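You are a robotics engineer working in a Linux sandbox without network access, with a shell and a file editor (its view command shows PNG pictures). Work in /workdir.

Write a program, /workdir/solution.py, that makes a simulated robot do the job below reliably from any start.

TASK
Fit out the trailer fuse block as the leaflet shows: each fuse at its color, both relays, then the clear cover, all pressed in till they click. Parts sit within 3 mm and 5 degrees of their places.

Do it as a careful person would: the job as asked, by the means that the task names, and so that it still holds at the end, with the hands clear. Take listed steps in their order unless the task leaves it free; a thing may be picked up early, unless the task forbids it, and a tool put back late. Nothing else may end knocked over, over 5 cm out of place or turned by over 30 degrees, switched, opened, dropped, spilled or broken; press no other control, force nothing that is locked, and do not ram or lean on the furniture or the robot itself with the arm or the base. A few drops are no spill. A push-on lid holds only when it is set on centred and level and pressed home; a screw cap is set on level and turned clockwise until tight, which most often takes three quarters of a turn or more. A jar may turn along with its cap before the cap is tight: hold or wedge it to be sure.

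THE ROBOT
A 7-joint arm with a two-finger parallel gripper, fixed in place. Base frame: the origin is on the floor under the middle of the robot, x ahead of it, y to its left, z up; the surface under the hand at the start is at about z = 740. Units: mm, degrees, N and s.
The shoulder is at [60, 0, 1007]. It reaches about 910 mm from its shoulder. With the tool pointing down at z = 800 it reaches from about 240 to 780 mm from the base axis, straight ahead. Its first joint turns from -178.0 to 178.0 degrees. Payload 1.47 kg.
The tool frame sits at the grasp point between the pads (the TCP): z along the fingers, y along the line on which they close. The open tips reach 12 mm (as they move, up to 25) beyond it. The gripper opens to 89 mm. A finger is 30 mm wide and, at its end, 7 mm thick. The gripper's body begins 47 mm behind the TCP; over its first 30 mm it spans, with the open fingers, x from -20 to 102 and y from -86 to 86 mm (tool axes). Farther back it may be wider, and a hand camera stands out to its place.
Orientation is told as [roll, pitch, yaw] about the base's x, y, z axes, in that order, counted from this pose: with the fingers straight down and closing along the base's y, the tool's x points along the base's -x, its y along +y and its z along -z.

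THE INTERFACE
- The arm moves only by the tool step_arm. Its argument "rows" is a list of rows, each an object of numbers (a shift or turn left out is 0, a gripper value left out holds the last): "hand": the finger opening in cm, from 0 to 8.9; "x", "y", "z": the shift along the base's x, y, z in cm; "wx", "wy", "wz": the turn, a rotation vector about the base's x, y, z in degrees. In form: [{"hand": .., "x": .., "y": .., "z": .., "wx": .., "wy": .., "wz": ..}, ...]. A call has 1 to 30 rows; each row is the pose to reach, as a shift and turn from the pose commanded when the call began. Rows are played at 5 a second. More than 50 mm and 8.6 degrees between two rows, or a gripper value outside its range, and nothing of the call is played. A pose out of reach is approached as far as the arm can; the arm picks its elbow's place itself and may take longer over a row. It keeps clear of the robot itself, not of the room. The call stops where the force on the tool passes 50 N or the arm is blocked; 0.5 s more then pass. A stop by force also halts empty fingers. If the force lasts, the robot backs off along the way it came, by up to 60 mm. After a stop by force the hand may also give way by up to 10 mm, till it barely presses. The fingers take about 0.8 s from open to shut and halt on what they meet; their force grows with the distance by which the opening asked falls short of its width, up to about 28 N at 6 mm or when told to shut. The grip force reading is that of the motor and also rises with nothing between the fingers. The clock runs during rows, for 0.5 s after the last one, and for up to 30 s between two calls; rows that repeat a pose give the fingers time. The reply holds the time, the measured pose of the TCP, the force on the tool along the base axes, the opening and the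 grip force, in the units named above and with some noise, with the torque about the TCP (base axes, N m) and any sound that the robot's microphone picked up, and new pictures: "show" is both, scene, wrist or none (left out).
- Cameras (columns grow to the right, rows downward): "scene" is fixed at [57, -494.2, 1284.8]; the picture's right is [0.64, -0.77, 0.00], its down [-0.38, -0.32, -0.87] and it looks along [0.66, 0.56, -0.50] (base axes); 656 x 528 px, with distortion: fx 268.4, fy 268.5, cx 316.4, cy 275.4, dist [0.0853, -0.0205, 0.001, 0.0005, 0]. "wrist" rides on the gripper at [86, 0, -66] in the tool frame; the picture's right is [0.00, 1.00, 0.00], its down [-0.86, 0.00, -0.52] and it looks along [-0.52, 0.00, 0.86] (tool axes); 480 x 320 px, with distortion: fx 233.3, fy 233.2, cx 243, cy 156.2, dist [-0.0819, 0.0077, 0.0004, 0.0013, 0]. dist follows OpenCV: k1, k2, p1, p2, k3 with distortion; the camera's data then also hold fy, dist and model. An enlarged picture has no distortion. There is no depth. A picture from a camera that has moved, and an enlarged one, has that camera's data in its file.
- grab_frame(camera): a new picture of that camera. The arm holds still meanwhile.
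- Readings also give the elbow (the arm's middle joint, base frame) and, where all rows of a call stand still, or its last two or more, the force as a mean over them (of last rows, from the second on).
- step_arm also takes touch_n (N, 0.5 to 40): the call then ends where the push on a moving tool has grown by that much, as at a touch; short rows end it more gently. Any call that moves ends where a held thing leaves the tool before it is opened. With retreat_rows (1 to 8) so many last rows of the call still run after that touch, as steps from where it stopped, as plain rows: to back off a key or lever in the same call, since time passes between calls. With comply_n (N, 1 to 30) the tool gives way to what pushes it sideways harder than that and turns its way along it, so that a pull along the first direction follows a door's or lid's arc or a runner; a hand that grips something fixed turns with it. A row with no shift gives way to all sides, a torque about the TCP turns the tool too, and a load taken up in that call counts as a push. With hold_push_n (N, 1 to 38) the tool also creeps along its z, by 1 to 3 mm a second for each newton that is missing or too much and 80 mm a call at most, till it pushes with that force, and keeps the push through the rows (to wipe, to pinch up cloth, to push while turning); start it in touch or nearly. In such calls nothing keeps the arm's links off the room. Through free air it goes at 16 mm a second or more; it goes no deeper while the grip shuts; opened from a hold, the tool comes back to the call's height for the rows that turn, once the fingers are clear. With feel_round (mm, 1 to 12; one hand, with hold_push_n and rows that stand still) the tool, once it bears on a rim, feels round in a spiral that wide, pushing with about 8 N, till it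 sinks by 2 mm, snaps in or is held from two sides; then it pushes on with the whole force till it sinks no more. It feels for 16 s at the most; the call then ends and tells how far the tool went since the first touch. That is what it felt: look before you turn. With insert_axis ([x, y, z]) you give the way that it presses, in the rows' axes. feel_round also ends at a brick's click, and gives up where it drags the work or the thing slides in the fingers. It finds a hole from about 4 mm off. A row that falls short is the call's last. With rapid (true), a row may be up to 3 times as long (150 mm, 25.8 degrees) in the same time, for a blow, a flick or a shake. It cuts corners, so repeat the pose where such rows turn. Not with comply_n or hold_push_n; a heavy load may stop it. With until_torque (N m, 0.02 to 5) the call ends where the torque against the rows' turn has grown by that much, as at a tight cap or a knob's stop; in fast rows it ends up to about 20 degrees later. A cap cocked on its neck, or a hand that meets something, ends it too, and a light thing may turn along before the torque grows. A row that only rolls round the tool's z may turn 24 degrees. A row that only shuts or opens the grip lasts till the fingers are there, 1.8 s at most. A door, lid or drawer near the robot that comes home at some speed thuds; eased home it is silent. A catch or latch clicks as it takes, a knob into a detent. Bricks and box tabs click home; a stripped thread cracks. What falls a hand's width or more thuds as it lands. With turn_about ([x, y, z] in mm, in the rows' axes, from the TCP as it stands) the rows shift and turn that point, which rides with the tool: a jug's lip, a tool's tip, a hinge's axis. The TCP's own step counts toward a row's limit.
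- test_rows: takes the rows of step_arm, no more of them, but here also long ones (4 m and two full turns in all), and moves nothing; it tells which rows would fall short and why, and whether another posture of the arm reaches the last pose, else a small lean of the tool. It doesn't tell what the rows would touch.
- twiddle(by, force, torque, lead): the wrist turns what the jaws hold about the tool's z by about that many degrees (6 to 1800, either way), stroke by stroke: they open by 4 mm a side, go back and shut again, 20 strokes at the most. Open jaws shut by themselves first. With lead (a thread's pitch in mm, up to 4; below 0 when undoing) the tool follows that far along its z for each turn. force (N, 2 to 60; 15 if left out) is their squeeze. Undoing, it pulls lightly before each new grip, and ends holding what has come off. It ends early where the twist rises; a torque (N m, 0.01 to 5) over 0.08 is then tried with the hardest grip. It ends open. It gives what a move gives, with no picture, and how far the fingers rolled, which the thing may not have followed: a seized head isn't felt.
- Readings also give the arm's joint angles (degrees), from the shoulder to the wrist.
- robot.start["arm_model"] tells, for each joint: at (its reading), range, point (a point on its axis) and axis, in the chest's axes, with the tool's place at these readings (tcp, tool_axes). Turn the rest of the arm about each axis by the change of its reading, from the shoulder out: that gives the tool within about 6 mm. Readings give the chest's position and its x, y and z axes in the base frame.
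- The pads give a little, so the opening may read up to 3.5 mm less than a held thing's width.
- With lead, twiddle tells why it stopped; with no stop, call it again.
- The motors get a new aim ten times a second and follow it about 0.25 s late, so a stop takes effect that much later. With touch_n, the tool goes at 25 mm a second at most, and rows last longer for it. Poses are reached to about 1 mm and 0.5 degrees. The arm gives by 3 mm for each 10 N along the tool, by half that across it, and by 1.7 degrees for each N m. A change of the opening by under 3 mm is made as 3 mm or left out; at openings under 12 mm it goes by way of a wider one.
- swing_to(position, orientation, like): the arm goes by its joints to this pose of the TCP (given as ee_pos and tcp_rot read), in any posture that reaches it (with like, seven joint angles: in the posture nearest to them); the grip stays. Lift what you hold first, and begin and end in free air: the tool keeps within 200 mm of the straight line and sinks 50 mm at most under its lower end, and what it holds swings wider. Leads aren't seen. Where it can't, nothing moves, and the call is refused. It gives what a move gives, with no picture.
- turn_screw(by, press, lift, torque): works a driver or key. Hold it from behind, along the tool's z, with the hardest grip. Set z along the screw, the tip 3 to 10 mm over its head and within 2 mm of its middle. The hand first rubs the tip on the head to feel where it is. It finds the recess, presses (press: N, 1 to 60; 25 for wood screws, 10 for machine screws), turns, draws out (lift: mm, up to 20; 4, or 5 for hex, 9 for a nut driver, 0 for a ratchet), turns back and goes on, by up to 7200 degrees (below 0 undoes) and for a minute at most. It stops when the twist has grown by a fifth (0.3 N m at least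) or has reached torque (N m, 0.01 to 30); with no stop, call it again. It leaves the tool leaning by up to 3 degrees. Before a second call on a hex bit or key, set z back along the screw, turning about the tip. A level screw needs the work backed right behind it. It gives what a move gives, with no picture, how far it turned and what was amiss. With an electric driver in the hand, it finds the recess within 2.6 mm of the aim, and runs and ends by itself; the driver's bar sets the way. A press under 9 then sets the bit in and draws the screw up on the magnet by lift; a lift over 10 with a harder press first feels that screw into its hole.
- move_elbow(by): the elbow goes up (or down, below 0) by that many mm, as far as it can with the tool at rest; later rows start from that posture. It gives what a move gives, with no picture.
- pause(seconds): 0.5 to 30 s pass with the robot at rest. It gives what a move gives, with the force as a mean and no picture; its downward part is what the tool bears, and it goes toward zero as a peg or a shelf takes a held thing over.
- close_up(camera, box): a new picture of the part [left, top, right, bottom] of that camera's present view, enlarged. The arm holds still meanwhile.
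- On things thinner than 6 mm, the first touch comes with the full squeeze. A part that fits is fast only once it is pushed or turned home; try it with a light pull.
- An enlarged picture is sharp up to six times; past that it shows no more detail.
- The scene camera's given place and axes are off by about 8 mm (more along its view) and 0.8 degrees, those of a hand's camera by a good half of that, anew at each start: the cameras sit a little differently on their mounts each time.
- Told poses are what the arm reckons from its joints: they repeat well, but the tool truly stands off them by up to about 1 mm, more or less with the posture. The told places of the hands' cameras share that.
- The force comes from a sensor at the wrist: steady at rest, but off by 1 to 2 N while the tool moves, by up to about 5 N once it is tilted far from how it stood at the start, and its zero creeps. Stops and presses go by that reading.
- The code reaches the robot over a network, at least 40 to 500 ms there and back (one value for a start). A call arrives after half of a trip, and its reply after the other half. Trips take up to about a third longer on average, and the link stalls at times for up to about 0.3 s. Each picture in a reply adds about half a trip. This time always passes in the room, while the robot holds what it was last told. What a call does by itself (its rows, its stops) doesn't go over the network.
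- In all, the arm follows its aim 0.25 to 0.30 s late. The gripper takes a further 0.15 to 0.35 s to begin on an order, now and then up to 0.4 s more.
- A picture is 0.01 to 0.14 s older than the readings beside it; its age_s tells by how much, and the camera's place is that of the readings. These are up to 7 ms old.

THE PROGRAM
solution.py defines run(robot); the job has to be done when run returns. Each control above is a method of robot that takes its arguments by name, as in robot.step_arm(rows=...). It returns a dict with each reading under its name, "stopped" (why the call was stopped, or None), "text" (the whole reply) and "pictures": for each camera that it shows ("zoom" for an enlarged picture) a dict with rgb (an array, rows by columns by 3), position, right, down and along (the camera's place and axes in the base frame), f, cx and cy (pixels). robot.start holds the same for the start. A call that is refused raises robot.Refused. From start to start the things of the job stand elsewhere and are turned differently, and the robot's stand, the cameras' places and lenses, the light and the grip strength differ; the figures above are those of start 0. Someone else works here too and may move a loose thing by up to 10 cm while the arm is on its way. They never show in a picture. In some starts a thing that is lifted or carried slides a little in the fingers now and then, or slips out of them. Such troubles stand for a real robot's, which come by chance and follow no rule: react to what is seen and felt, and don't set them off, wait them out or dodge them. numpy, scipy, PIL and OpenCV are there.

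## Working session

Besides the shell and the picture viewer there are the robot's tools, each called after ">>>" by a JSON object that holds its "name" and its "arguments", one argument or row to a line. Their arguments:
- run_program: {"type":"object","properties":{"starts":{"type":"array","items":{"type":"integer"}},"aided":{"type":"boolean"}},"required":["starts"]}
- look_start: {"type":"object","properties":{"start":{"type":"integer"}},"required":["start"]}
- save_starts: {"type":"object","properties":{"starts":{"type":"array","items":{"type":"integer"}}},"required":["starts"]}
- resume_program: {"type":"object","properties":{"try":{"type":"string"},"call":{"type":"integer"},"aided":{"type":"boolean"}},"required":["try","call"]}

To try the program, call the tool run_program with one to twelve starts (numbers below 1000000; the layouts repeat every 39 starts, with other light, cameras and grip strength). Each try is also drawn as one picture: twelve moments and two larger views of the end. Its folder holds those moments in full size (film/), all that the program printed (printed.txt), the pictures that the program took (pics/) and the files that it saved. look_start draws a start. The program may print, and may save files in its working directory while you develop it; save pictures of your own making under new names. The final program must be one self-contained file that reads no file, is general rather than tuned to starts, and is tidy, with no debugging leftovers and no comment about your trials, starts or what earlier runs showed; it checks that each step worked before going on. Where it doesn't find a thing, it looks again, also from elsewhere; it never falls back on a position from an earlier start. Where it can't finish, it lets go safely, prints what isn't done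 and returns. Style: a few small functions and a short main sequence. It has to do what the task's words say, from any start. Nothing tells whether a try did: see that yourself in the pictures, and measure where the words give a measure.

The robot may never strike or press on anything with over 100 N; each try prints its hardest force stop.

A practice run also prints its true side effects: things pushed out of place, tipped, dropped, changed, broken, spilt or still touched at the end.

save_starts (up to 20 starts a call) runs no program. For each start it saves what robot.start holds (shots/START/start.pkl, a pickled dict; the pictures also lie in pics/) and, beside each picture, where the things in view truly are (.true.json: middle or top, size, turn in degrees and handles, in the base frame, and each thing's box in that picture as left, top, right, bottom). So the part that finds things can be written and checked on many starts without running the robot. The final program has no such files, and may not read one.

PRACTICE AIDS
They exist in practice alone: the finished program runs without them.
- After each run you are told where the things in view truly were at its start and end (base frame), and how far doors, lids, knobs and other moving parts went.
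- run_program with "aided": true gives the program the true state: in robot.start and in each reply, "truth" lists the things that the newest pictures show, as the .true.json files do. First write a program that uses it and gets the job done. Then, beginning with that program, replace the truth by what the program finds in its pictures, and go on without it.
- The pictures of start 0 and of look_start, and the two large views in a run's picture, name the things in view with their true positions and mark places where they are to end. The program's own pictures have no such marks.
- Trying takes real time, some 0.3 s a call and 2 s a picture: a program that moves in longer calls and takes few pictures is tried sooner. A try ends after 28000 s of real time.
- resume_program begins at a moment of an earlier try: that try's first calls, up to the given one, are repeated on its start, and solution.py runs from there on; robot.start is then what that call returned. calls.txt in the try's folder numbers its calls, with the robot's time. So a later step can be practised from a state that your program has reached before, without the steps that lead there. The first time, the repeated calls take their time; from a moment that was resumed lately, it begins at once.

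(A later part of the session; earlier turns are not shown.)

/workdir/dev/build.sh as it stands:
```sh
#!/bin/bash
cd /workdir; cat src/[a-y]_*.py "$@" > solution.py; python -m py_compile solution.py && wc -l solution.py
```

```bash
cd /workdir && cat src/e_plan.py
```

```text
# ---------------------------------------------------------------- planning grasps

HOVER = 55 * Z
TIP_GAP = 0.8
WRIST, WRIST_REACH = -247 * Z, 722


@dataclass
class Transfer:
    """A way to take a part and set it down: the tool's pose in the part's frame, and where the part ends."""
    grasp: np.ndarray
    widths: tuple
    opening: float
    goal: np.ndarray
    pick_posture: np.ndarray
    place_posture: np.ndarray


def up_across(axis):
    """The steepest upward direction that is square to `axis`."""
    return unit(Z - axis * axis[..., 2:])


def grasps_across(shape, pose, axis, roll):
    """Tool poses, in the part's frame, that close along one of its axes or `roll` degrees off it."""
    level = np.cross(pose[:3, axis], up_across(pose[:3, axis]))
    closing = carry(turn(roll * level), pose[:3, axis])
    up = up_across(closing)
    ends = (90, -90) if pose[2, 2] < -0.8 else ()
    sideways = (0, 25, -25, 50, -50, *ends) if shape is COVER else (0, 6, -6, 12, -12)
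    lean, sign, side, lift = grid(np.radians(np.arange(-66, 67, 4)), (1, -1), sideways, (0, 5, 10, 15)).T[..., None]
    along, across = level * np.sin(lean) - up * np.cos(lean), sign * closing
    tips = pose[:3, 3] + 8 * along + side * level + lift * up
    tools = pose_of(np.stack([np.cross(across, along), across, along], -1), tips - tip_length(shape.size[axis]) * along)
    return inverse(pose) @ tools


def kept_above(grasps, pose, floor, width, opening):
    """The grasps, shifted on the part at `pose` so that the finger tips stay above `floor`."""
    tools = pose @ grasps
    lowest = carry(tools, grid((-15, 15), (-opening / 2 - 7, opening / 2 + 7), [tip_length(width)]))[..., 2].min(1)
    up = up_across(tools[:, :3, 1])
    return inverse(pose) @ shift(up * np.maximum(floor - lowest, 0)[:, None] / up[:, 2:]) @ tools


def pad_area(shape, grasps, axis):
    """How much of the part's side lies under the finger that has the poorer hold."""
    counts = [2 if k == axis else 31 if side > 100 else 11 for k, side in enumerate(shape.size)]
    points = grid(*(np.linspace(-0.47, 0.47, count) for count in counts)) * shape.size
    x, _, z = np.moveaxis(carry(inverse(grasps), points), -1, 0)
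    tip = tip_length(shape.size[axis])
    under = (np.abs(x) < 15) & (z < tip) & (z > tip - 35)
    shares = [under[:, side * points[:, axis] > 0].mean(1) for side in (1, -1)]
    return np.min(shares, 0) * shape.size.prod() / shape.size[axis]


def hand_gaps(room, tools, opening, touching=("table",)):
    """Gaps round the fingers, which may come close to `touching`, and round the rest of the hand."""
    fingers, hand = finger_balls(opening), hand_balls(opening)
    return (room.clearance(carry(tools, fingers[:, :3]), 0, touching),
            room.clearance(carry(tools, hand[:, :3]), hand[:, 3]))


def transfer_options(arm, shape, pose, goal, floor, rolls):
    """Grasps that are free both at `pose` and at `goal`, as (cost, grasp, widths, opening, goal)."""
    for axis, spare, roll in product((0, 2) if shape is COVER else (0, 1), (12, 6), rolls):
        if abs(pose[2, axis]) > 0.6 or abs(goal[2, axis]) > (0.9 if shape is COVER else 0.6):
            continue
        width, widest = shape.size[axis], shape.size[axis] + 0.65 * abs(roll)
        opening, grasps = widest + spare, grasps_across(shape, pose, axis, roll)
        grasps = grasps[(goal @ grasps)[:, 2, 2] < -0.35]
        for frame, level in ((pose, TABLE + TIP_GAP), (goal, floor)):
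            grasps = kept_above(grasps, frame, level, width, opening)
        area = pad_area(shape, grasps, axis)
        usable = area > (220 if shape is COVER else 42)
        usable &= norm(carry(pose @ grasps, WRIST) - arm.chain.shoulder) < WRIST_REACH
        usable &= (shape.hull(np.eye(4)).distance(carry(grasps, BODY[:, :3])) - BODY[:, 3]).min(1) > 8
        grasps, area = grasps[usable], area[usable]
        fingers, hand = np.min([hand_gaps(arm.room, pose @ grasps, opening),
                                *(hand_gaps(arm.room, goal @ grasps, gap, ("table", "bar")) for gap in (width, opening))], 0)
        lean = np.degrees(np.arccos(-np.array([(frame @ grasps)[:, 2, 2] for frame in (pose, goal)]).clip(-1, 1)))
        off_middle = norm(carry(grasps, 15 * Z))
        costs = (6000 / area + 6 * (6 - fingers).clip(0) + 3 * (10 - hand).clip(0) + 0.3 * lean.sum(0)
                 + 0.5 * off_middle + 3 * (12 - spare))
        for index in np.flatnonzero((fingers > 1) & (hand > 3)):
            yield costs[index], grasps[index], (width - 4, widest + 2.5), opening, goal


def plan_transfer(arm, shape, pose, goals, floor, rolls=(0,)):
    """The best way to bring a part from `pose` to one of `goals`, or None."""
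    options = sorted((option for goal in goals for option in transfer_options(arm, shape, pose, goal, floor, rolls)),
                     key=lambda option: option[0])
    for first in range(0, min(len(options), 600), 100):
        batch = options[first:first + 100]
        picks, pick_costs = arm.approaches(np.array([pose @ option[1] for option in batch]), HOVER)
        places, place_costs = arm.approaches(np.array([option[4] @ option[1] for option in batch]), HOVER)
        costs = np.array([option[0] for option in batch]) + 0.4 * (pick_costs + place_costs) + 0.08 * norm(picks - places)
        best = costs.argmin()
        if np.isfinite(costs[best]):
            return Transfer(*batch[best][1:], picks[best], places[best])
    return None


def fingertip_poses(point, leans, outward):
    """Poses of the shut fingers with their lowest edge on `point`, leaning outward by each of `leans`."""
    poses = []
    for lean, yaw in product(leans, range(0, 360, 30)):
        tool = turn(lean * np.cross(outward, Z)) @ turn(yaw * Z) @ pose_of(FINGERS_DOWN)
        corners = carry(tool, grid((-15, 15), (-7, 7), [tip_length(0)]))
        lowest = corners[corners[:, 2] < corners[:, 2].min() + 0.5].mean(0)
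        poses.append(shift(point - lowest) @ tool)
    return np.array(poses)


def plan_slide(arm, shape, pose):
    """How to slide a part into the open or into reach with a finger on its top: tool pose, posture, shift."""
    outline = carry(pose, np.vstack([shape.points, shape.corners]))
    top = np.r_[pose[:2, 3], pose[2, 3] + (shape.size / 2 / np.maximum(np.abs(pose[2, :3]), 1e-6)).min()]
    outward = unit((top - arm.chain.shoulder) * [1, 1, 0])
    headings = np.radians(np.arange(0, 360, 10))
    slides = np.vstack([length * np.c_[np.cos(headings), np.sin(headings), 0 * headings] for length in (30, 60, 110)])
    swept = outline + slides[:, None, None] * np.linspace(0.15, 1, 8)[:, None, None]
    gaps = arm.room.clearance(swept * [1, 1, 0] + (TABLE + 5) * Z, 0, ("table",))
    too_far = (norm((top + slides - arm.chain.shoulder)[:, :2]) - 680).clip(0)
    costs = too_far + 0.1 * norm(slides) - gaps[:, -1].clip(0, 25) - 8 * gaps.clip(-10, 4).sum(1)
    asides = (0, 95, -95) if shape is COVER else (0,)
    tools = np.vstack([fingertip_poses(top + aside * pose[:3, 1], (0, 15, 25, 35, 48, 60), outward) for aside in asides])
    postures, awkward = arm.approaches(tools, HOVER)
    awkward += 150 * norm(tools[:, :2, 2])
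    for slide in slides[np.argsort(costs)[:12]]:
        gaps = np.min([hand_gaps(arm.room, shift(share * slide) @ tools, 0) for share in (0, 0.5, 1)], (0, 1))
        total = np.where(gaps > 1.5, awkward - 10 * gaps.clip(0, 6), np.inf)
        if np.isfinite(total.min()):
            return tools[total.argmin()], postures[total.argmin()], slide
    return None


def plan_pry(arm, pose):
    """How to grip a wedged fuse by its ends and lean the hand along its holder: tool pose, posture, way to lean."""
    options = []
    for way, flip in product(np.outer((1, -1), unit(pose[:3, 1] * [1, 1, 0])), (1, -1)):
        hinge, corner = np.cross(Z, way), np.r_[pose[:2, 3], TABLE + 20] + 24 * way
        tool = pose_of(np.transpose([flip * way, -flip * hinge, -Z]), corner - 15 * way + tip_length(29) * Z)
        both = np.array([tool, shift(corner) @ turn(30 * hinge) @ shift(-corner) @ tool])
        postures, awkward = arm.approaches(both, HOVER)
        ahead = corner + grid(range(0, 61, 10), (-20, 0, 20)) @ [way, hinge]
        support = np.mean(arm.room.heights[tuple(arm.room.cells(ahead).T)] > 0)
        gap = np.min(hand_gaps(arm.room, shift(5 * Z) @ both, 29))
        options.append((awkward.sum() - 1000 * support - 100 * min(gap, 3), tool, postures[0], way))
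    cost, *plan = min(options, key=lambda option: option[0])
    return plan if np.isfinite(cost) else None
```

```bash
cd /workdir && cat src/f_job.py
```

```text
# ---------------------------------------------------------------- the job

@dataclass
class Part:
    name: str
    tint: str
    shape: Shape
    seat: np.ndarray

    def offset_from_seat(self, pose):
        """How far a pose is off the seat: sideways, upward, and turned."""
        relative = inverse(self.seat) @ pose
        turned = min(norm(turn_between(relative, turn(yaw * Z))) for yaw in (0, 180))
        return norm(relative[:2, 3]), relative[2, 3], turned

    def stands_in_seat(self, pose):
        sideways, upward, turned = self.offset_from_seat(pose)
        return sideways < 4 and -10 < upward < 14 and turned < 10

    def goals(self):
        """Where the part is let go of, just short of its click."""
        return [shift((2 if self.shape is COVER else 5) * Z) @ self.seat @ turn(yaw * Z) for yaw in (0, 180)]


class Bench:
    """Knows where the block and the loose things are."""

    def __init__(self, arm):
        self.arm, self.room, self.camera = arm, arm.room, Camera(arm)
        self.block, self.guesses, self.fitted, self.seated_height = None, {}, [], 0.0

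    def find_block(self):
        """Looks around from high up till a view centred on the block confirms it."""
        self.room.boxes["leaflet"] = Box(shift([700, 0, TABLE]), (1000, 2000, 540))
        shoulder = self.arm.chain.shoulder * [1, 1, 0]
        side = np.sign(self.arm.pose[1, 3])
        for heading in side * np.array([0, 30, -30, 60, -60]):
            frame = shift(shoulder) @ turn(heading * Z) @ shift([500, 0, TABLE])
            for _ in range(2):
                target = frame[:3, 3]
                eye = shoulder + 450 * unit(unit((target - shoulder) * [1, 1, 0]) + 0.5 * X) + 1260 * Z
                view = self.camera.look(target, eye - target, 1000)
                score, frame = match_block(view, frame, 900, range(-60, 61, 5), 5)
                score, frame = match_block(view, frame, 400, range(-4, 5), 2.5)
                if score > 0.7 and norm(frame[:3, 3] - target) < 120:
                    return frame
                if score < 0.55:
                    break
        raise Setback("the fuse block is not in sight")

    def fence(self, block):
        """Takes the block as the middle of the workplace and keeps the arm inside it."""
        self.block = block
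        self.room.boxes.update(block_boxes(block))
        for name, middle in (("back", [1430, 0, 0]), ("left", [0, 1600, 0]), ("right", [0, -1750, 0])):
            self.room.boxes[name] = Box(block @ shift(middle), (2000, 2000, 4000))

    def overview(self, back=0):
        """Pictures that cover the workplace."""
        axes = self.block[:3, :3]
        spots = (-120, 380), (150, 380), (150, 0), (170, -360), (-120, -360), (-120, 0)
        return self.camera.look_round([(carry(self.block, [x, y, 0]), axes @ [-x / 2 - back, -0.15 * y, 430], axes @ X)
                                       for x, y in spots], 1000)

    def read_label(self, rise):
        """Views the label from several sides; returns its colours in the order of the sockets."""
        axes, label = self.block[:3, :3], carry(self.block, LABEL.mean(0))
        views = []
        for aside, offset, spin in ((100, [0, 0, 220], 0), (-100, [0, 0, 220], 0), (0, [-20, -80, 180], -70),
                                    (0, [-70, 0, 320], 0), (0, [-20, 80, 180], 70)):
            with suppress(NoWay):
                self.camera.aim_at(label + axes @ Y * aside, axes @ offset + rise * Z, carry(turn(spin * Z), axes @ X))
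                views.append(self.camera.shoot(label, 150))
        block, colours = calibrate(self.camera, views, self.block)
        self.fence(block)
        return colours

    def get_bearings(self, rise):
        """Finds the block, the leaflet and the loose things; returns the parts in the order of fitting."""
        self.fence(self.find_block())
        self.room.boxes["leaflet"] = Box(self.block @ shift([310, 0, 0]), (400, 900, 540))
        views = self.overview()
        self.camera.table_tint += np.median([tints_of(view)[::4, ::4] for view in views], (0, 1, 2))
        colours = self.read_label(rise)
        leaflet, quality = fit_leaflet(views, self.block)
        if quality > 0.4:
            self.room.boxes["leaflet"] = leaflet
        self.take_stock(views)
        return self.parts_list(colours)

    def parts_list(self, colours):
        seat = lambda row, height: self.block @ shift([0, row, height])
        return ([Part(f"{colour} fuse", colour, FUSE, seat(row, 52.0)) for colour, row in zip(colours, FUSE_ROWS)]
                + [Part(f"relay {n + 1}", "relay", RELAY, seat(row, 54.9)) for n, row in enumerate(RELAY_ROWS)]
                + [Part("cover", "cover", COVER, seat(0, 50.0))])

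    def sightings(self, view, tint):
        """Places where a view shows something that may be a loose part of this tint."""
        label = Box(self.block @ shift(LABEL[0] * [1, 0, 1]), (26, 240, 1))
        hidden = [label, *(self.room.boxes[name] for name in ("leaflet", *self.fitted))]
        if tint == "cover":
            return blobs(view, tint, TABLE + 35, (7.5, 15), (3000, 40000), hidden[1:2])
        widths, areas = ((6, 12), (400, 2600)) if tint == "relay" else ((10, 5), (120, 1600))
        return blobs(view, tint, TABLE + 15, widths, areas, hidden)

    def map_clutter(self, view, cleared=()):
        names = ("leaflet", "cover", "board", "wires", "base", "bar", *self.fitted)
        boxes = [self.room.boxes[name] for name in names if name in self.room.boxes]
        boxes = [Box(box.pose, np.add(box.size, 4)) for box in boxes]
        self.room.note(clutter(view, boxes, cleared), [Box(box.pose, np.add(box.size, 6)) for box in boxes])

    def take_stock(self, views):
        """Notes where parts may lie, the likeliest places first, and what else is on the table."""
        for tint in (*FUSE_COLOURS, "relay", "cover"):
            places = [place for view in views for place in self.sightings(view, tint)]
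            local = [carry(inverse(self.block), place) for place in places]
            doubt = [(abs(x) < 60 and abs(y) < 120) + 2 * (abs(x - 30) > 320 or abs(y) > 580) for x, y, _ in local]
            self.guesses[tint] = []
            for index in np.argsort(doubt, kind="stable"):
                if all(norm(places[index] - known) > 35 for known in self.guesses[tint]):
                    self.guesses[tint].append(places[index])
        if self.guesses["cover"]:
            starts = [flat_pose(*place[:2], TABLE + 25.5, yaw) for place in self.guesses["cover"] for yaw in range(0, 180, 20)]
            pose = fit(COVER, "cover", views, starts, ON_TABLE, (20, 10, 5, 2.5))[0]
            self.room.boxes["cover"] = COVER.hull(pose, 2)
            self.guesses["cover"].insert(0, pose[:3, 3])
        self.guesses["cover"].append(carry(self.block, 50 * Z))
        for view in views:
            self.map_clutter(view)

    def nearest(self, view, tint, place):
        """The sighting nearest to `place`; where there is none near by, as glare may hide it, `place` itself."""
        near = [seen for seen in self.sightings(view, tint) if norm(seen - place) < 130]
        return min(near, key=lambda seen: norm(seen - place), default=place)

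    def inspect(self, part, guess, strictness):
        """Looks at a place from three sides; returns the pose of the part there, or None."""
        span, height = (290, 370) if part.shape is COVER else (90, 330)
        for _ in range(3):
            wide = self.camera.look(guess, height * Z, 1000)
            guess, aimed = self.nearest(wide, part.tint, guess), guess
            if norm((guess - aimed)[:2]) < 35:
                break
        outward = unit((guess - self.arm.chain.shoulder) * [1, 1, 0])
        views = [self.camera.shoot(guess, span)]
        views += self.camera.look_round([(guess, side * np.cross(Z, outward) - 50 * outward + (height - 80) * Z, None)
                                         for side in (125, -125)], span)
        if part.shape is COVER:
            pose, quality = fit_cover(views, guess)
            self.room.boxes.pop("cover", None)
        else:
            middle = meeting_point(views, [self.nearest(view, part.tint, guess) for view in views]) if views[1:] else guess
            pose, quality = fit_part(part.shape, part.tint, views, middle - (0.35 * part.shape.size[1]) * Z)
        if quality < strictness * {FUSE: 0.5, RELAY: 0.33, COVER: 0.4}[part.shape]:
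            return None
        self.map_clutter(wide, [part.shape.hull(pose, 2)])
        return pose

    def locate(self, part):
        """The part's pose; where it is not at any noted place, the whole workplace is searched anew."""
        for back, strictness in ((None, 1), (0, 1), (120, 0.8)):
            if back is not None:
                self.take_stock(self.overview(back))
            guesses = self.guesses[part.tint]
            while guesses:
                with suppress(NoWay):
                    pose = self.inspect(part, guesses.pop(0), strictness)
                    if pose is not None:
                        guesses.insert(0, pose[:3, 3])
                        return pose
        return None

    def note_fitted(self, part):
        self.guesses[part.tint].pop(0)
        self.room.boxes[part.name] = Box(part.seat, part.shape.size)
        self.fitted.append(part.name)

    def free_spots(self, shape):
        """Poses on the open table before the block, the roomiest first: the cover upright, other parts lying."""
        stance, probes = (np.eye(4), shape.points) if shape is COVER else (LYING, grid([0], [0], range(0, 161, 40)))
        poses = np.array([resting(shape, self.block @ flat_pose(x, y, 0, yaw) @ stance)
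                          for x, y, yaw in grid(range(-210, -100, 20), range(-330, 331, 30), (0, 180))])
        gaps = self.room.clearance(carry(poses, probes), 0, ("table",))
        radius = norm(poses[:, :2, 3] - self.arm.chain.shoulder[:2])
        return poses[np.argsort(0.1 * np.abs(radius - 400) - gaps.clip(0, 60) + RANDOM.uniform(0, 4, len(poses)))]


def hover_over(arm, tool, posture, part_box):
    """Travels to a place above the pose `tool`, keeping clear of the part that is to be handled."""
    arm.room.boxes["part"] = part_box
    try:
        arm.travel(shift(HOVER) @ tool, posture)
    finally:
        del arm.room.boxes["part"]


def height_over(arm, goal):
    return (arm.pose - goal)[2, 3]


def touch_down(arm, goal, beyond, force):
    """Lowers the tool to `goal` and `beyond` mm past it, till it touches; returns its height over `goal`."""
    if not arm.move(shift(10 * Z) @ goal, step=5, touch_n=force + 3):
        arm.move(shift(-beyond * Z) @ goal, step=1.5, touch_n=force)
    return height_over(arm, goal)


def check_place(bench, part, pose):
    """Looks at a fuse or relay from where the hand hovers; returns its exact pose, unless it has been moved."""
    view = bench.camera.shoot(pose[:3, 3], 65)
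    seen, quality = fit(part.shape, part.tint, [view], [pose] * 3, ON_TABLE, (2, 1, 0.4))
    if quality < 0.3 or norm((seen - pose)[:3, 3]) > 7 or norm(turn_between(seen, pose)) > 8:
        raise Setback("it is no longer where it was")
    return seen if lies_on_table(part.shape, pose, 0.1) else pose


def check_grip(arm, widths):
    if not widths[0] < arm.opening < widths[1]:
        raise Setback(f"the fingers stand {arm.opening:.0f} mm apart")


def lifts_holder(arm, unloaded):
    """Lifts the gripped fuse a little; if the weight shows that its holder comes along, sets it back and says so."""
    arm.move_by(16 * Z, step=4, touch_n=30)
    heavy = unloaded - arm.reply["contact_force"][2] > 1
    if heavy:
        arm.move_by(-20 * Z, step=2, touch_n=3)
    return heavy


def pick_up(bench, part, pose, plan):
    """Grips the part; returns its pose in the tool's frame."""
    arm = bench.arm
    hover_over(arm, pose @ plan.grasp, plan.pick_posture, part.shape.hull(pose))
    arm.grip(plan.opening)
    if part.shape is not COVER:
        pose = check_place(bench, part, pose)
    goal = pose @ plan.grasp
    arm.move(shift(HOVER) @ goal)
    unloaded = arm.reply["contact_force"][2]
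    tip_height = carry(goal, finger_balls(plan.opening)[:, :3])[:, 2].min() - TABLE
    to_table = tip_height < 2.5
    height = touch_down(arm, goal, tip_height + 3 if to_table else 0, 3)
    if height > (2.5 if to_table else 4):
        raise Setback("the fingers met something beside it")
    if to_table:
        pose = shift((height + tip_height) * Z) @ pose
        arm.move_by(tip_height * Z)
    arm.grip(0)
    check_grip(arm, plan.widths)
    held = inverse(arm.pose) @ pose
    held[1, 3] = 0
    if part.shape is FUSE and pose[2, 2] > 0.7 and lifts_holder(arm, unloaded):
        raise Wedged("it sticks in its holder")
    return held


def insert(arm, part, plan, goal):
    """Works the held part into its socket till it stands, trying a little to each side where it does not go in."""
    along_pads = np.cross(Z, goal[:3, 1])
    for offset in (0, 3, -3, 6, -6):
        aim = shift(offset * along_pads) @ goal
        arm.move(shift(height_over(arm, goal) * Z) @ aim)
        touched = touch_down(arm, aim, 0, 4)
        if touched < 12:
            for force in (10, 16, 1.5):
                arm.push(force)
        check_grip(arm, plan.widths)
        height = height_over(arm, goal)
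        if height < (12 if part.shape is COVER else np.clip(touched - 2.5, 2, 7)):
            return
        arm.move_by(max(5, 18 - height) * Z)
    raise Setback("it does not go in")


def put_down(bench, part, pose, held):
    """Sets the held part down at a free spot of the table, the same way up as at `pose`."""
    arm, shape = bench.arm, part.shape
    arm.move_by(max(0, TABLE + 130 - arm.pose[2, 3]) * Z, step=10)
    for spot in bench.free_spots(shape)[:12]:
        poses = np.array([resting(shape, pose_of((turn(yaw * Z) @ pose)[:3, :3], spot[:3, 3])) for yaw in range(0, 360, 20)])
        tools = poses @ inverse(held)
        postures, costs = arm.approaches(tools, HOVER)
        gaps = np.min([*hand_gaps(bench.room, tools, arm.opening + 12),
                       bench.room.clearance(carry(poses, shape.points), 8, ("table",))], 0)
        costs = np.where(gaps > 3, costs, np.inf)
        with suppress(NoWay):
            if np.isfinite(costs.min()):
                arm.travel(shift(HOVER) @ tools[costs.argmin()], postures[costs.argmin()])
                return touch_down(arm, tools[costs.argmin()], 10, 3)
    return arm.move_by(-140 * Z, step=5, touch_n=4)


def transfer(bench, part, pose, plan):
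    """Takes the part, carries it to its goal and lets go of it there; after a setback it goes back on the table."""
    arm, size = bench.arm, part.shape.size
    held, arm.clicked = pick_up(bench, part, pose, plan), False
    goal = plan.goal @ inverse(held)
    arm.load = np.c_[carry(held, np.linspace(-0.4, 0.4, 5)[:, None] * size * Y), [0.75 * size[0]] * 5]
    try:
        if arm.move_by(HOVER, step=5, touch_n=30):
            raise Setback(arm.reply["stopped"])
        arm.travel(shift(HOVER) @ goal, plan.place_posture)
        check_grip(arm, plan.widths)
        if part.stands_in_seat(plan.goal):
            insert(arm, part, plan, goal)
        elif touch_down(arm, goal, 10, 3) > (40 if part.shape is COVER else 12):
            raise Setback("something lies in its way")
    except Setback:
        arm.grip(0)
        if arm.opening > 5:
            put_down(bench, part, pose, held)
        raise
    finally:
        arm.load = NO_LOAD
        bench.guesses[part.tint][0] = np.r_[(arm.pose @ held)[:2, 3], TABLE + 25]
    arm.grip(plan.opening)
    if abs(arm.aim[2, 1]) > 0.7:
        arm.move(arm.aim @ shift(-60 * Z), step=10)
    arm.move_by(HOVER, step=15)


def press_home(bench, part):
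    """Presses the part in with the shut fingers till it clicks, then feels how deep it sits."""
    arm = bench.arm
    top = part.seat @ shift((part.shape.size[2] / 2 + tip_length(0)) * Z)
    tools = np.array([top @ turn(yaw * Z) @ pose_of(FINGERS_DOWN) for yaw in (0, 180)])
    postures, costs = arm.approaches(tools, HOVER)
    costs += 10 * (15 - hand_gaps(bench.room, tools, 0)[1]).clip(0)
    goal = tools[costs.argmin()]
    arm.grip(0)
    hover_over(arm, goal, postures[costs.argmin()], part.shape.hull(part.goals()[0]))
    height = touch_down(arm, goal, 5, 3)
    if -4.5 < height < 14:
        for force in (16, 22, 28, 34, 38, 38):
            arm.push(force)
            if arm.clicked:
                break
        else:
            arm.move_by(-4 * Z, step=0.5)
        arm.push(5)
        height = height_over(arm, goal)
    arm.move_by(HOVER)
    if abs(height - bench.seated_height) > (4 if arm.clicked else 0.8):
        raise Setback("it did not click home")
    bench.seated_height = height


def slide_out(bench, part, pose):
    """Slides a part that the fingers cannot get round into the open."""
    arm, plan = bench.arm, plan_slide(bench.arm, part.shape, pose)
    if plan is None:
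        raise Setback("it is out of reach")
    tool, posture, slide = plan
    arm.grip(0)
    hover_over(arm, tool, posture, part.shape.hull(pose))
    if abs(touch_down(arm, tool, 6, 3)) < 5:
        arm.move_by(slide, step=5, hold_push_n=5, insert_axis=[0, 0, -1])
        bench.guesses[part.tint][0] = pose[:3, 3] + slide
    arm.move_by(HOVER)


def pry_out(bench, part, pose):
    """Levers a wedged fuse up, slowly, over the finger tips, which bear on its holder; once free, it is laid down."""
    arm, plan = bench.arm, plan_pry(bench.arm, pose)
    if plan is None:
        raise Setback("it is wedged out of reach")
    tool, posture, way = plan
    hover_over(arm, tool, posture, part.shape.hull(pose))
    for _ in range(3):
        arm.grip(FUSE.size[0] + 12)
        arm.move(shift(20 * Z) @ tool, step=5)
        unloaded = arm.reply["contact_force"][2]
        if abs(touch_down(arm, tool, 5, 3)) > 4.5:
            raise Setback("the fingers did not land on the holder")
        arm.grip(0)
        check_grip(arm, (FUSE.size[0] - 4, FUSE.size[0] + 4))
        corner = tip_length(arm.opening) * Z + 15 * way @ arm.pose[:3, :3]
        for _ in range(6):
            arm.rock(carry(arm.pose, corner), 5 * np.cross(Z, way), hold_push_n=14, insert_axis=[0, 0, -1])
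        arm.push(1.5)
        if not lifts_holder(arm, unloaded):
            held = turn(90 * Z) @ pose_of(FINGERS_DOWN)
            put_down(bench, part, tool @ held, held)
            bench.guesses[part.tint][0] = np.r_[arm.pose[:2, 3], TABLE + 15]
            break
    let_go(arm)


def plan_insertion(bench, part, pose):
    return plan_transfer(bench.arm, part.shape, pose, part.goals(), TABLE + BAR_TOP + 1.5)


def slants(shape, pose):
    """How a part may have to be set down, as turns away from the way it is wanted.

    What cannot be turned far enough in one go is set down aslant, so that it tips over, or is first moved as it lies.
    """
    if shape is FUSE and pose[2, 2] < -0.8:
        return [40 * X]
    if shape is COVER and pose[2, 2] < 0.6:
        return [50 * X, 180 * X] if pose[2, 2] < -0.6 else [30 * Y, 90 * Y]
    return [0 * X]


def plan_lay_out(bench, part, pose):
    """How to lay a part where it can be taken the right way for its socket, or None."""
    shape = part.shape
    rolls = (0, 12, -12, 24, -24) if shape is COVER and pose[2, 2] > 0.6 else (0,)
    spins = range(0, 360, 180 if abs(pose[2, 0]) < 0.6 else 90)
    for slant in slants(shape, pose):
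        spots = (spot for spot in bench.free_spots(shape)[:50] if plan_insertion(bench, part, spot))
        for spot in islice(spots, 4):
            goals = [resting(shape, spot @ turn(slant) @ turn(spin * Z)) for spin in spins]
            plan = plan_transfer(bench.arm, shape, pose, goals, TABLE + 2, rolls)
            if plan and (slant.any() or plan_insertion(bench, part, plan.goal)):
                return plan
    return None


def let_go(arm):
    """Opens the fingers a little, unless they are shut and empty, and lifts the hand clear."""
    if arm.opening > 3:
        arm.grip(min(arm.opening + 10, 89))
    arm.move_by(max(0, TABLE + 160 - arm.pose[2, 3]) * Z, step=15)


def survey(bench):
    """The parts to fit, in their order; None if the block and its label cannot be made out."""
    for rise in (0, 50, 100):
        try:
            return bench.get_bearings(rise)
        except Setback as setback:
            print(f"Looking again: {setback}")
    return None


def place(bench, part, pose):
    """Takes one step toward having the part stand in its socket; tells whether it does so now."""
    if part.stands_in_seat(pose):
        return True
    try:
        if plan := plan_insertion(bench, part, pose):
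            transfer(bench, part, pose, plan)
            return True
        if plan := plan_lay_out(bench, part, pose):
            transfer(bench, part, pose, plan)
        else:
            slide_out(bench, part, pose)
    except Wedged:
        let_go(bench.arm)
        pry_out(bench, part, pose)
    return False


def install(bench, part):
    """Brings one part into its socket and presses it home; tells whether that succeeded."""
    bench.arm.clicked = False
    for _ in range(12):
        try:
            pose = bench.locate(part)
            if pose is None:
                return False
            if place(bench, part, pose):
                press_home(bench, part)
                bench.note_fitted(part)
                return True
        except Setback as setback:
            print(f"{part.name}: {setback}")
            let_go(bench.arm)
    return False


def run(robot):
    bench = Bench(Arm(robot, Room()))
    parts = survey(bench)
    if parts is None:
        print("Not done: nothing is fitted, as the fuse block was not found.")
        return
    while parts and install(bench, parts[0]):
        parts = parts[1:]
    let_go(bench.arm)
    print("Not done: " + ", ".join(part.name for part in parts) if parts else "The fuse block is fitted out.")
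```

```bash
cd /workdir && dev/build.sh dev/tail_debug.py && cp -r src dev/src_bak_047 && awk 'length > 120 {print FILENAME": "FNR": "length}' src/*.py
```

```text
1506 solution.py
src/c_vision.py: 28: 123
src/d_find.py: 53: 128
src/d_find.py: 68: 121
src/e_plan.py: 82: 125
src/e_plan.py: 99: 122
src/e_plan.py: 129: 121
src/f_job.py: 125: 127
src/f_job.py: 154: 123
src/f_job.py: 283: 125
```

>>> {"name": "run_program", "arguments": {
  "starts": [67,78,42,46,47,49,54,56,59,60,61,63]
}}

```text
start 67: the program ran to its end; ended at 1045 s after 575 calls; force stops 0; side effects: none; picture: runs/047_start67/film.png
truly, at the start (base frame, mm): red fuse middle [637.0, 101.0, 744.0], turned 61.0 degrees; yellow fuse middle [471.0, 148.0, 744.0], turned 24.0 degrees; green fuse middle [633.0, 1.0, 744.0], turned 107.0 degrees; orange fuse middle [399.0, -37.0, 744.0], turned -10.0 degrees; blue fuse middle [458.0, -52.0, 744.0], turned -137.0 degrees; relay middle [390.0, -370.0, 752.0], turned 23.0 degrees; relay middle [568.0, -662.0, 752.0], turned -40.0 degrees; fuse block cover middle [670.0, -586.0, 765.0], turned -74.0 degrees; purple fuse middle [540.0, 18.0, 765.0], turned -90.0 degrees; fuse holder middle [540.0, 0.0, 750.0], turned -90.0 degrees
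truly, at the end (base frame, mm): red fuse middle [530.0, -270.0, 786.0], turned -90.0 degrees; yellow fuse middle [530.0, -246.0, 786.0], turned -90.0 degrees; green fuse middle [530.0, -198.0, 786.0], turned 90.0 degrees; orange fuse middle [530.0, -294.0, 786.0], turned -90.0 degrees; blue fuse middle [530.0, -222.0, 785.0], turned -90.0 degrees; relay middle [530.0, -375.0, 789.0], turned 90.0 degrees; relay middle [530.0, -332.0, 789.0], turned -90.0 degrees; fuse block cover middle [530.0, -290.0, 790.0], turned -90.0 degrees; relay holder middle [505.0, -530.0, 750.0], turned -90.0 degrees; leaflet middle [807.0, -222.0, 873.0], turned -98.0 degrees; fuse holder middle [540.0, 0.0, 750.0], turned -90.0 degrees; purple fuse middle [540.0, 18.0, 765.0], turned -90.0 degrees
The fuse block is fitted out.

start 78: the program ran to its end; ended at 910 s after 536 calls; force stops 0; side effects: none; picture: runs/047_start78/film.png
truly, at the start (base frame, mm): red fuse middle [463.0, 339.0, 744.0], turned -7.0 degrees; yellow fuse middle [382.0, 258.0, 744.0], turned -37.0 degrees; green fuse middle [460.0, 55.0, 744.0], turned 67.0 degrees; orange fuse middle [612.0, 119.0, 744.0], turned 119.0 degrees; blue fuse middle [310.0, 20.0, 744.0], turned 44.0 degrees; relay middle [342.0, -186.0, 752.0], turned -71.0 degrees; relay middle [404.0, -367.0, 752.0], turned -171.0 degrees; fuse block cover middle [650.0, -481.0, 765.0], turned 73.0 degrees; purple fuse middle [552.0, 173.0, 765.0], turned -81.0 degrees; fuse holder middle [555.0, 156.0, 750.0], turned -81.0 degrees
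truly, at the end (base frame, mm): red fuse middle [530.0, -120.0, 785.0], turned -90.0 degrees; yellow fuse middle [530.0, -96.0, 785.0], turned -90.0 degrees; green fuse middle [530.0, -48.0, 786.0], turned 90.0 degrees; orange fuse middle [530.0, -144.0, 786.0], turned -90.0 degrees; blue fuse middle [531.0, -72.0, 786.0], turned -90.0 degrees; relay middle [530.0, -225.0, 789.0], turned -90.0 degrees; relay middle [530.0, -182.0, 789.0], turned -90.0 degrees; fuse block cover middle [530.0, -140.0, 790.0], turned 90.0 degrees; relay holder middle [505.0, -380.0, 750.0], turned -90.0 degrees; leaflet middle [824.0, -46.0, 873.0], turned -106.0 degrees; fuse holder middle [555.0, 156.0, 750.0], turned -81.0 degrees
relay 2: the fingers stand 0 mm apart
The fuse block is fitted out.

start 42: the program ran to its end; ended at 1108 s after 632 calls; force stops 3, the hardest at 50 N; side effects: none; picture: runs/047_start42/film.png
truly, at the start (base frame, mm): red fuse middle [500.0, 321.0, 744.0], turned 176.0 degrees; yellow fuse middle [716.0, 262.0, 744.0], turned -79.0 degrees; green fuse middle [425.0, 64.0, 744.0], turned 134.0 degrees; orange fuse middle [514.0, 88.0, 744.0], turned 130.0 degrees; blue fuse middle [645.0, 114.0, 765.0], turned 85.0 degrees; relay middle [435.0, -220.0, 752.0], turned 130.0 degrees; relay middle [386.0, -365.0, 752.0], turned -26.0 degrees; fuse block cover middle [655.0, -448.0, 765.0], turned -83.0 degrees; purple fuse middle [608.0, 150.0, 765.0], turned -95.0 degrees; fuse holder middle [606.0, 133.0, 750.0], turned -95.0 degrees
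truly, at the end (base frame, mm): red fuse middle [580.0, -120.0, 785.0], turned -90.0 degrees; yellow fuse middle [580.0, -96.0, 785.0], turned -90.0 degrees; green fuse middle [580.0, -48.0, 786.0], turned 90.0 degrees; orange fuse middle [580.0, -144.0, 786.0], turned -90.0 degrees; blue fuse middle [580.0, -72.0, 786.0], turned 90.0 degrees; relay middle [580.0, -225.0, 789.0], turned -90.0 degrees; relay middle [580.0, -182.0, 789.0], turned -90.0 degrees; fuse block cover middle [580.0, -140.0, 790.0], turned -90.0 degrees; relay holder middle [555.0, -380.0, 750.0], turned -90.0 degrees; leaflet middle [838.0, -23.0, 873.0], turned -108.0 degrees; fuse holder middle [607.0, 132.0, 750.0], turned -97.0 degrees; purple fuse middle [608.0, 149.0, 765.0], turned -97.0 degrees
orange fuse: the held thing left the tool; the commanded pose is now the measured one
relay 2: it is no longer where it was
The fuse block is fitted out.

start 46: the program ran to its end; ended at 994 s after 572 calls; force stops 0; side effects: none; picture: runs/047_start46/film.png
truly, at the start (base frame, mm): red fuse middle [755.0, 193.0, 744.0], turned 89.0 degrees; yellow fuse middle [655.0, 68.0, 744.0], turned -179.0 degrees; green fuse middle [540.0, 83.0, 765.0], turned -90.0 degrees; orange fuse middle [303.0, 21.0, 744.0], turned -74.0 degrees; blue fuse middle [476.0, -5.0, 744.0], turned -138.0 degrees; relay middle [623.0, -421.0, 752.0], turned -113.0 degrees; relay middle [449.0, -549.0, 752.0], turned 120.0 degrees; fuse block cover middle [691.0, -544.0, 765.0], turned 3.0 degrees; purple fuse middle [540.0, 118.0, 765.0], turned -90.0 degrees; fuse holder middle [540.0, 100.0, 750.0], turned -90.0 degrees; leaflet middle [835.0, -89.0, 873.0], turned -87.0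 degrees
truly, at the end (base frame, mm): red fuse middle [530.0, -170.0, 786.0], turned -90.0 degrees; yellow fuse middle [531.0, -146.0, 786.0], turned -90.0 degrees; green fuse middle [530.0, -98.0, 785.0], turned -90.0 degrees; orange fuse middle [531.0, -194.0, 786.0], turned -90.0 degrees; blue fuse middle [531.0, -122.0, 786.0], turned -90.0 degrees; relay middle [531.0, -232.0, 789.0], turned -90.0 degrees; relay middle [530.0, -275.0, 789.0], turned -90.0 degrees; fuse block cover middle [530.0, -190.0, 790.0], turned 90.0 degrees; relay holder middle [505.0, -430.0, 750.0], turned -90.0 degrees; fuse holder middle [540.0, 100.0, 750.0], turned -90.0 degrees; leaflet middle [835.0, -89.0, 873.0], turned -87.0 degrees; purple fuse middle [540.0, 118.0, 765.0], turned -90.0 degrees
The fuse block is fitted out.

start 47: the program ran to its end; ended at 1173 s after 654 calls; force stops 2, the hardest at 50 N; side effects: none; picture: runs/047_start47/film.png
truly, at the start (base frame, mm): red fuse middle [357.0, 89.0, 744.0], turned -78.0 degrees; yellow fuse middle [481.0, 113.0, 744.0], turned 43.0 degrees; green fuse middle [537.0, 52.0, 744.0], turned 78.0 degrees; orange fuse middle [542.0, -47.0, 750.0], turned 98.0 degrees; blue fuse middle [358.0, -45.0, 744.0], turned 152.0 degrees; relay middle [375.0, -349.0, 752.0], turned -35.0 degrees; relay middle [346.0, -416.0, 752.0], turned 34.0 degrees; fuse block cover middle [621.0, -509.0, 765.0], turned -79.0 degrees; purple fuse middle [575.0, 134.0, 765.0], turned -78.0 degrees; fuse holder middle [579.0, 117.0, 750.0], turned -78.0 degrees
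truly, at the end (base frame, mm): red fuse middle [530.0, -170.0, 785.0], turned -90.0 degrees; yellow fuse middle [530.0, -146.0, 785.0], turned -90.0 degrees; green fuse middle [530.0, -98.0, 785.0], turned 90.0 degrees; orange fuse middle [530.0, -194.0, 786.0], turned -90.0 degrees; blue fuse middle [530.0, -122.0, 786.0], turned -90.0 degrees; relay middle [530.0, -232.0, 789.0], turned -90.0 degrees; relay middle [530.0, -275.0, 789.0], turned 90.0 degrees; fuse block cover middle [530.0, -190.0, 790.0], turned -90.0 degrees; relay holder middle [505.0, -430.0, 750.0], turned -90.0 degrees; leaflet middle [791.0, -310.0, 873.0], turned -91.0 degrees; fuse holder middle [579.0, 117.0, 750.0], turned -78.0 degrees; purple fuse middle [575.0, 134.0, 765.0], turned -78.0 degrees
green fuse: the fingers stand 0 mm apart
The fuse block is fitted out.

start 49: the program ran to its end; ended at 1017 s after 543 calls; force stops 1, the hardest at 50 N; side effects: none; picture: runs/047_start49/film.png
truly, at the start (base frame, mm): red fuse middle [429.0, 317.0, 744.0], turned 29.0 degrees; yellow fuse middle [514.0, 426.0, 744.0], turned -2.0 degrees; green fuse middle [440.0, 164.0, 744.0], turned 68.0 degrees; orange fuse middle [499.0, 186.0, 744.0], turned 165.0 degrees; blue fuse middle [662.0, 152.0, 744.0], turned 143.0 degrees; relay middle [627.0, -189.0, 757.0], turned -95.0 degrees; relay middle [597.0, -399.0, 752.0], turned 37.0 degrees; fuse block cover middle [687.0, -344.0, 765.0], turned -89.0 degrees; relay holder middle [555.0, -280.0, 750.0], turned -90.0 degrees
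truly, at the end (base frame, mm): red fuse middle [580.0, -20.0, 785.0], turned -90.0 degrees; yellow fuse middle [580.0, 4.0, 786.0], turned -90.0 degrees; green fuse middle [580.0, 52.0, 785.0], turned 90.0 degrees; orange fuse middle [580.0, -44.0, 785.0], turned -90.0 degrees; blue fuse middle [580.0, 28.0, 786.0], turned -90.0 degrees; relay middle [580.0, -82.0, 789.0], turned -90.0 degrees; relay middle [580.0, -125.0, 789.0], turned 90.0 degrees; fuse block cover middle [580.0, -40.0, 790.0], turned -90.0 degrees; relay holder middle [555.0, -280.0, 750.0], turned -90.0 degrees; leaflet middle [882.0, 38.0, 873.0], turned -71.0 degrees; fuse holder middle [590.0, 250.0, 750.0], turned -90.0 degrees; purple fuse middle [590.0, 268.0, 765.0], turned -90.0 degrees
blue fuse: the held thing left the tool; the commanded pose is now the measured one
The fuse block is fitted out.

start 54: the program ran to its end; ended at 1439 s after 792 calls; force stops 1, the hardest at 50 N; side effects: none; picture: runs/047_start54/film.png
truly, at the start (base frame, mm): red fuse middle [340.0, 73.0, 744.0], turned 19.0 degrees; yellow fuse middle [673.0, 279.0, 744.0], turned 73.0 degrees; green fuse middle [632.0, 146.0, 744.0], turned -7.0 degrees; orange fuse middle [406.0, 48.0, 744.0], turned -55.0 degrees; blue fuse middle [642.0, 105.0, 744.0], turned 93.0 degrees; relay middle [414.0, -348.0, 752.0], turned 35.0 degrees; relay middle [342.0, -431.0, 752.0], turned 3.0 degrees; fuse block cover middle [773.0, -412.0, 765.0], turned -93.0 degrees; relay holder middle [505.0, -380.0, 750.0], turned -90.0 degrees; purple fuse middle [540.0, 168.0, 765.0], turned -90.0 degrees; fuse holder middle [540.0, 150.0, 750.0], turned -90.0 degrees; leaflet middle [803.0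, -8.0, 873.0], turned -84.0 degrees
truly, at the end (base frame, mm): red fuse middle [530.0, -120.0, 785.0], turned -90.0 degrees; yellow fuse middle [530.0, -96.0, 785.0], turned -90.0 degrees; green fuse middle [530.0, -48.0, 785.0], turned -90.0 degrees; orange fuse middle [530.0, -144.0, 785.0], turned -90.0 degrees; blue fuse middle [531.0, -72.0, 786.0], turned 90.0 degrees; relay middle [530.0, -182.0, 789.0], turned -90.0 degrees; relay middle [531.0, -225.0, 789.0], turned -90.0 degrees; fuse block cover middle [530.0, -140.0, 790.0], turned 90.0 degrees; relay holder middle [505.0, -380.0, 750.0], turned -90.0 degrees; leaflet middle [803.0, -8.0, 873.0], turned -84.0 degrees; fuse holder middle [540.0, 150.0, 750.0], turned -90.0 degrees; purple fuse middle [540.0, 168.0, 765.0], turned -90.0 degrees
blue fuse: the held thing left the tool; the commanded pose is now the measured one
blue fuse: the held thing left the tool; the commanded pose is now the measured one
blue fuse: the held thing left the tool; the commanded pose is now the measured one
cover: the held thing left the tool; the commanded pose is now the measured one
The fuse block is fitted out.

start 56: the program ran to its end; ended at 958 s after 552 calls; force stops 1, the hardest at 50 N; side effects: none; picture: runs/047_start56/film.png
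truly, at the start (base frame, mm): red fuse middle [526.0, 473.0, 744.0], turned -98.0 degrees; yellow fuse middle [483.0, 350.0, 744.0], turned 127.0 degrees; green fuse middle [640.0, 283.0, 765.0], turned -90.0 degrees; orange fuse middle [750.0, 228.0, 744.0], turned -31.0 degrees; blue fuse middle [460.0, 104.0, 744.0], turned 105.0 degrees; relay middle [505.0, -76.0, 752.0], turned -6.0 degrees; relay middle [634.0, -337.0, 752.0], turned 168.0 degrees; fuse block cover middle [762.0, -200.0, 765.0], turned 83.0 degrees; relay holder middle [605.0, -230.0, 750.0], turned -90.0 degrees
truly, at the end (base frame, mm): red fuse middle [631.0, 30.0, 786.0], turned -90.0 degrees; yellow fuse middle [630.0, 54.0, 787.0], turned -90.0 degrees; green fuse middle [630.0, 102.0, 785.0], turned -90.0 degrees; orange fuse middle [630.0, 6.0, 786.0], turned -90.0 degrees; blue fuse middle [631.0, 78.0, 786.0], turned -90.0 degrees; relay middle [630.0, -75.0, 789.0], turned -90.0 degrees; relay middle [630.0, -32.0, 789.0], turned -90.0 degrees; fuse block cover middle [630.0, 10.0, 790.0], turned 90.0 degrees; relay holder middle [605.0, -230.0, 750.0], turned -90.0 degrees; fuse holder middle [640.0, 300.0, 750.0], turned -90.0 degrees; purple fuse middle [640.0, 318.0, 765.0], turned -90.0 degrees; leaflet middle [950.0, -94.0, 873.0], turned -93.0 degrees
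The fuse block is fitted out.

start 59: the program ran to its end; ended at 1036 s after 522 calls; force stops 2, the hardest at 50 N; side effects: none; picture: runs/047_start59/film.png
truly, at the start (base frame, mm): red fuse middle [457.0, 109.0, 744.0], turned -17.0 degrees; yellow fuse middle [360.0, -51.0, 744.0], turned 177.0 degrees; green fuse middle [524.0, 55.0, 744.0], turned 15.0 degrees; orange fuse middle [584.0, -50.0, 744.0], turned -128.0 degrees; blue fuse middle [301.0, -65.0, 744.0], turned -96.0 degrees; relay middle [450.0, -393.0, 752.0], turned -127.0 degrees; relay middle [316.0, -422.0, 752.0], turned 97.0 degrees; fuse block cover middle [650.0, -483.0, 765.0], turned 89.0 degrees; purple fuse middle [628.0, 97.0, 765.0], turned -94.0 degrees; fuse holder middle [627.0, 79.0, 750.0], turned -94.0 degrees
truly, at the end (base frame, mm): red fuse middle [530.0, -220.0, 786.0], turned -90.0 degrees; yellow fuse middle [530.0, -196.0, 786.0], turned -90.0 degrees; green fuse middle [530.0, -148.0, 785.0], turned 90.0 degrees; orange fuse middle [530.0, -244.0, 785.0], turned -90.0 degrees; blue fuse middle [531.0, -172.0, 785.0], turned -90.0 degrees; relay middle [530.0, -282.0, 789.0], turned -90.0 degrees; relay middle [530.0, -325.0, 789.0], turned -90.0 degrees; fuse block cover middle [530.0, -240.0, 790.0], turned 90.0 degrees; relay holder middle [505.0, -480.0, 750.0], turned -90.0 degrees; leaflet middle [850.0, -241.0, 873.0], turned -93.0 degrees; fuse holder middle [627.0, 79.0, 750.0], turned -94.0 degrees; purple fuse middle [628.0, 97.0, 765.0], turned -94.0 degrees
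The fuse block is fitted out.

start 60: the program ran to its end; ended at 1084 s after 606 calls; force stops 3, the hardest at 50 N; side effects: none; picture: runs/047_start60/film.png
truly, at the start (base frame, mm): red fuse middle [701.0, 257.0, 744.0], turned -71.0 degrees; yellow fuse middle [642.0, 216.0, 744.0], turned 39.0 degrees; green fuse middle [401.0, 171.0, 744.0], turned -46.0 degrees; orange fuse middle [658.0, 119.0, 744.0], turned -75.0 degrees; blue fuse middle [376.0, 92.0, 744.0], turned -165.0 degrees; relay middle [401.0, -238.0, 752.0], turned -45.0 degrees; relay middle [536.0, -313.0, 752.0], turned 165.0 degrees; fuse block cover middle [695.0, -387.0, 765.0], turned -118.0 degrees; purple fuse middle [540.0, 218.0, 765.0], turned -90.0 degrees; fuse holder middle [540.0, 200.0, 750.0], turned -90.0 degrees; leaflet middle [806.0, -5.0, 873.0], turned -93.0 degrees; relay holder middle [433.0, -321.0, 750.0], turned -93.0 degrees
truly, at the end (base frame, mm): red fuse middle [530.0, -70.0, 786.0], turned -90.0 degrees; yellow fuse middle [530.0, -46.0, 785.0], turned -90.0 degrees; green fuse middle [530.0, 2.0, 786.0], turned -90.0 degrees; orange fuse middle [530.0, -94.0, 785.0], turned -90.0 degrees; blue fuse middle [530.0, -22.0, 786.0], turned -90.0 degrees; relay middle [530.0, -175.0, 789.0], turned -90.0 degrees; relay middle [530.0, -132.0, 789.0], turned -90.0 degrees; fuse block cover middle [530.0, -90.0, 790.0], turned -90.0 degrees; relay holder middle [433.0, -321.0, 750.0], turned -93.0 degrees; leaflet middle [806.0, -5.0, 873.0], turned -93.0 degrees; fuse holder middle [540.0, 200.0, 750.0], turned -90.0 degrees; purple fuse middle [540.0, 218.0, 765.0], turned -90.0 degrees
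yellow fuse: the fingers stand 0 mm apart
The fuse block is fitted out.

start 61: the program ran to its end; ended at 937 s after 588 calls; force stops 1, the hardest at 50 N; side effects: none; picture: runs/047_start61/film.png
truly, at the start (base frame, mm): red fuse middle [739.0, 216.0, 744.0], turned -7.0 degrees; yellow fuse middle [661.0, 204.0, 744.0], turned -113.0 degrees; green fuse middle [519.0, 140.0, 744.0], turned -102.0 degrees; orange fuse middle [452.0, 108.0, 744.0], turned 52.0 degrees; blue fuse middle [680.0, -11.0, 744.0], turned 61.0 degrees; relay middle [458.0, -308.0, 752.0], turned 105.0 degrees; relay middle [706.0, -322.0, 752.0], turned -80.0 degrees; fuse block cover middle [685.0, -498.0, 765.0], turned -93.0 degrees; purple fuse middle [576.0, 115.0, 765.0], turned -85.0 degrees; fuse holder middle [577.0, 97.0, 750.0], turned -85.0 degrees
truly, at the end (base frame, mm): red fuse middle [580.0, -170.0, 785.0], turned -90.0 degrees; yellow fuse middle [580.0, -146.0, 785.0], turned -90.0 degrees; green fuse middle [580.0, -98.0, 786.0], turned 90.0 degrees; orange fuse middle [580.0, -194.0, 785.0], turned -90.0 degrees; blue fuse middle [580.0, -122.0, 786.0], turned -90.0 degrees; relay middle [581.0, -275.0, 789.0], turned -90.0 degrees; relay middle [581.0, -232.0, 789.0], turned -90.0 degrees; fuse block cover middle [580.0, -190.0, 790.0], turned -90.0 degrees; relay holder middle [555.0, -430.0, 750.0], turned -90.0 degrees; leaflet middle [860.0, -145.0, 873.0], turned -85.0 degrees; fuse holder middle [577.0, 97.0, 750.0], turned -85.0 degrees; purple fuse middle [576.0, 115.0, 765.0], turned -85.0 degrees
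green fuse: the held thing left the tool; the commanded pose is now the measured one
green fuse: the held thing left the tool; the commanded pose is now the measured one
The fuse block is fitted out.

start 63: the program ran to its end; ended at 1102 s after 578 calls; force stops 0; side effects: none; picture: runs/047_start63/film.png
truly, at the start (base frame, mm): red fuse middle [478.0, 219.0, 744.0], turned 109.0 degrees; yellow fuse middle [462.0, 157.0, 744.0], turned 116.0 degrees; green fuse middle [469.0, 29.0, 744.0], turned 163.0 degrees; orange fuse middle [449.0, -37.0, 744.0], turned 81.0 degrees; blue fuse middle [524.0, -32.0, 744.0], turned -108.0 degrees; relay middle [559.0, -349.0, 752.0], turned -163.0 degrees; relay middle [455.0, -453.0, 752.0], turned -166.0 degrees; fuse block cover middle [675.0, -475.0, 765.0], turned 88.0 degrees; relay holder middle [555.0, -430.0, 750.0], turned -90.0 degrees
truly, at the end (base frame, mm): red fuse middle [580.0, -170.0, 786.0], turned -90.0 degrees; yellow fuse middle [580.0, -146.0, 786.0], turned -90.0 degrees; green fuse middle [580.0, -98.0, 785.0], turned 90.0 degrees; orange fuse middle [580.0, -194.0, 785.0], turned -90.0 degrees; blue fuse middle [581.0, -122.0, 786.0], turned -90.0 degrees; relay middle [580.0, -232.0, 789.0], turned -90.0 degrees; relay middle [580.0, -275.0, 789.0], turned -90.0 degrees; fuse block cover middle [580.0, -190.0, 790.0], turned 90.0 degrees; relay holder middle [555.0, -430.0, 750.0], turned -90.0 degrees; leaflet middle [877.0, -250.0, 873.0], turned -82.0 degrees; fuse holder middle [590.0, 100.0, 750.0], turned -90.0 degrees; purple fuse middle [590.0, 118.0, 765.0], turned -90.0 degrees
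relay 1: it does not go in
The fuse block is fitted out.
```

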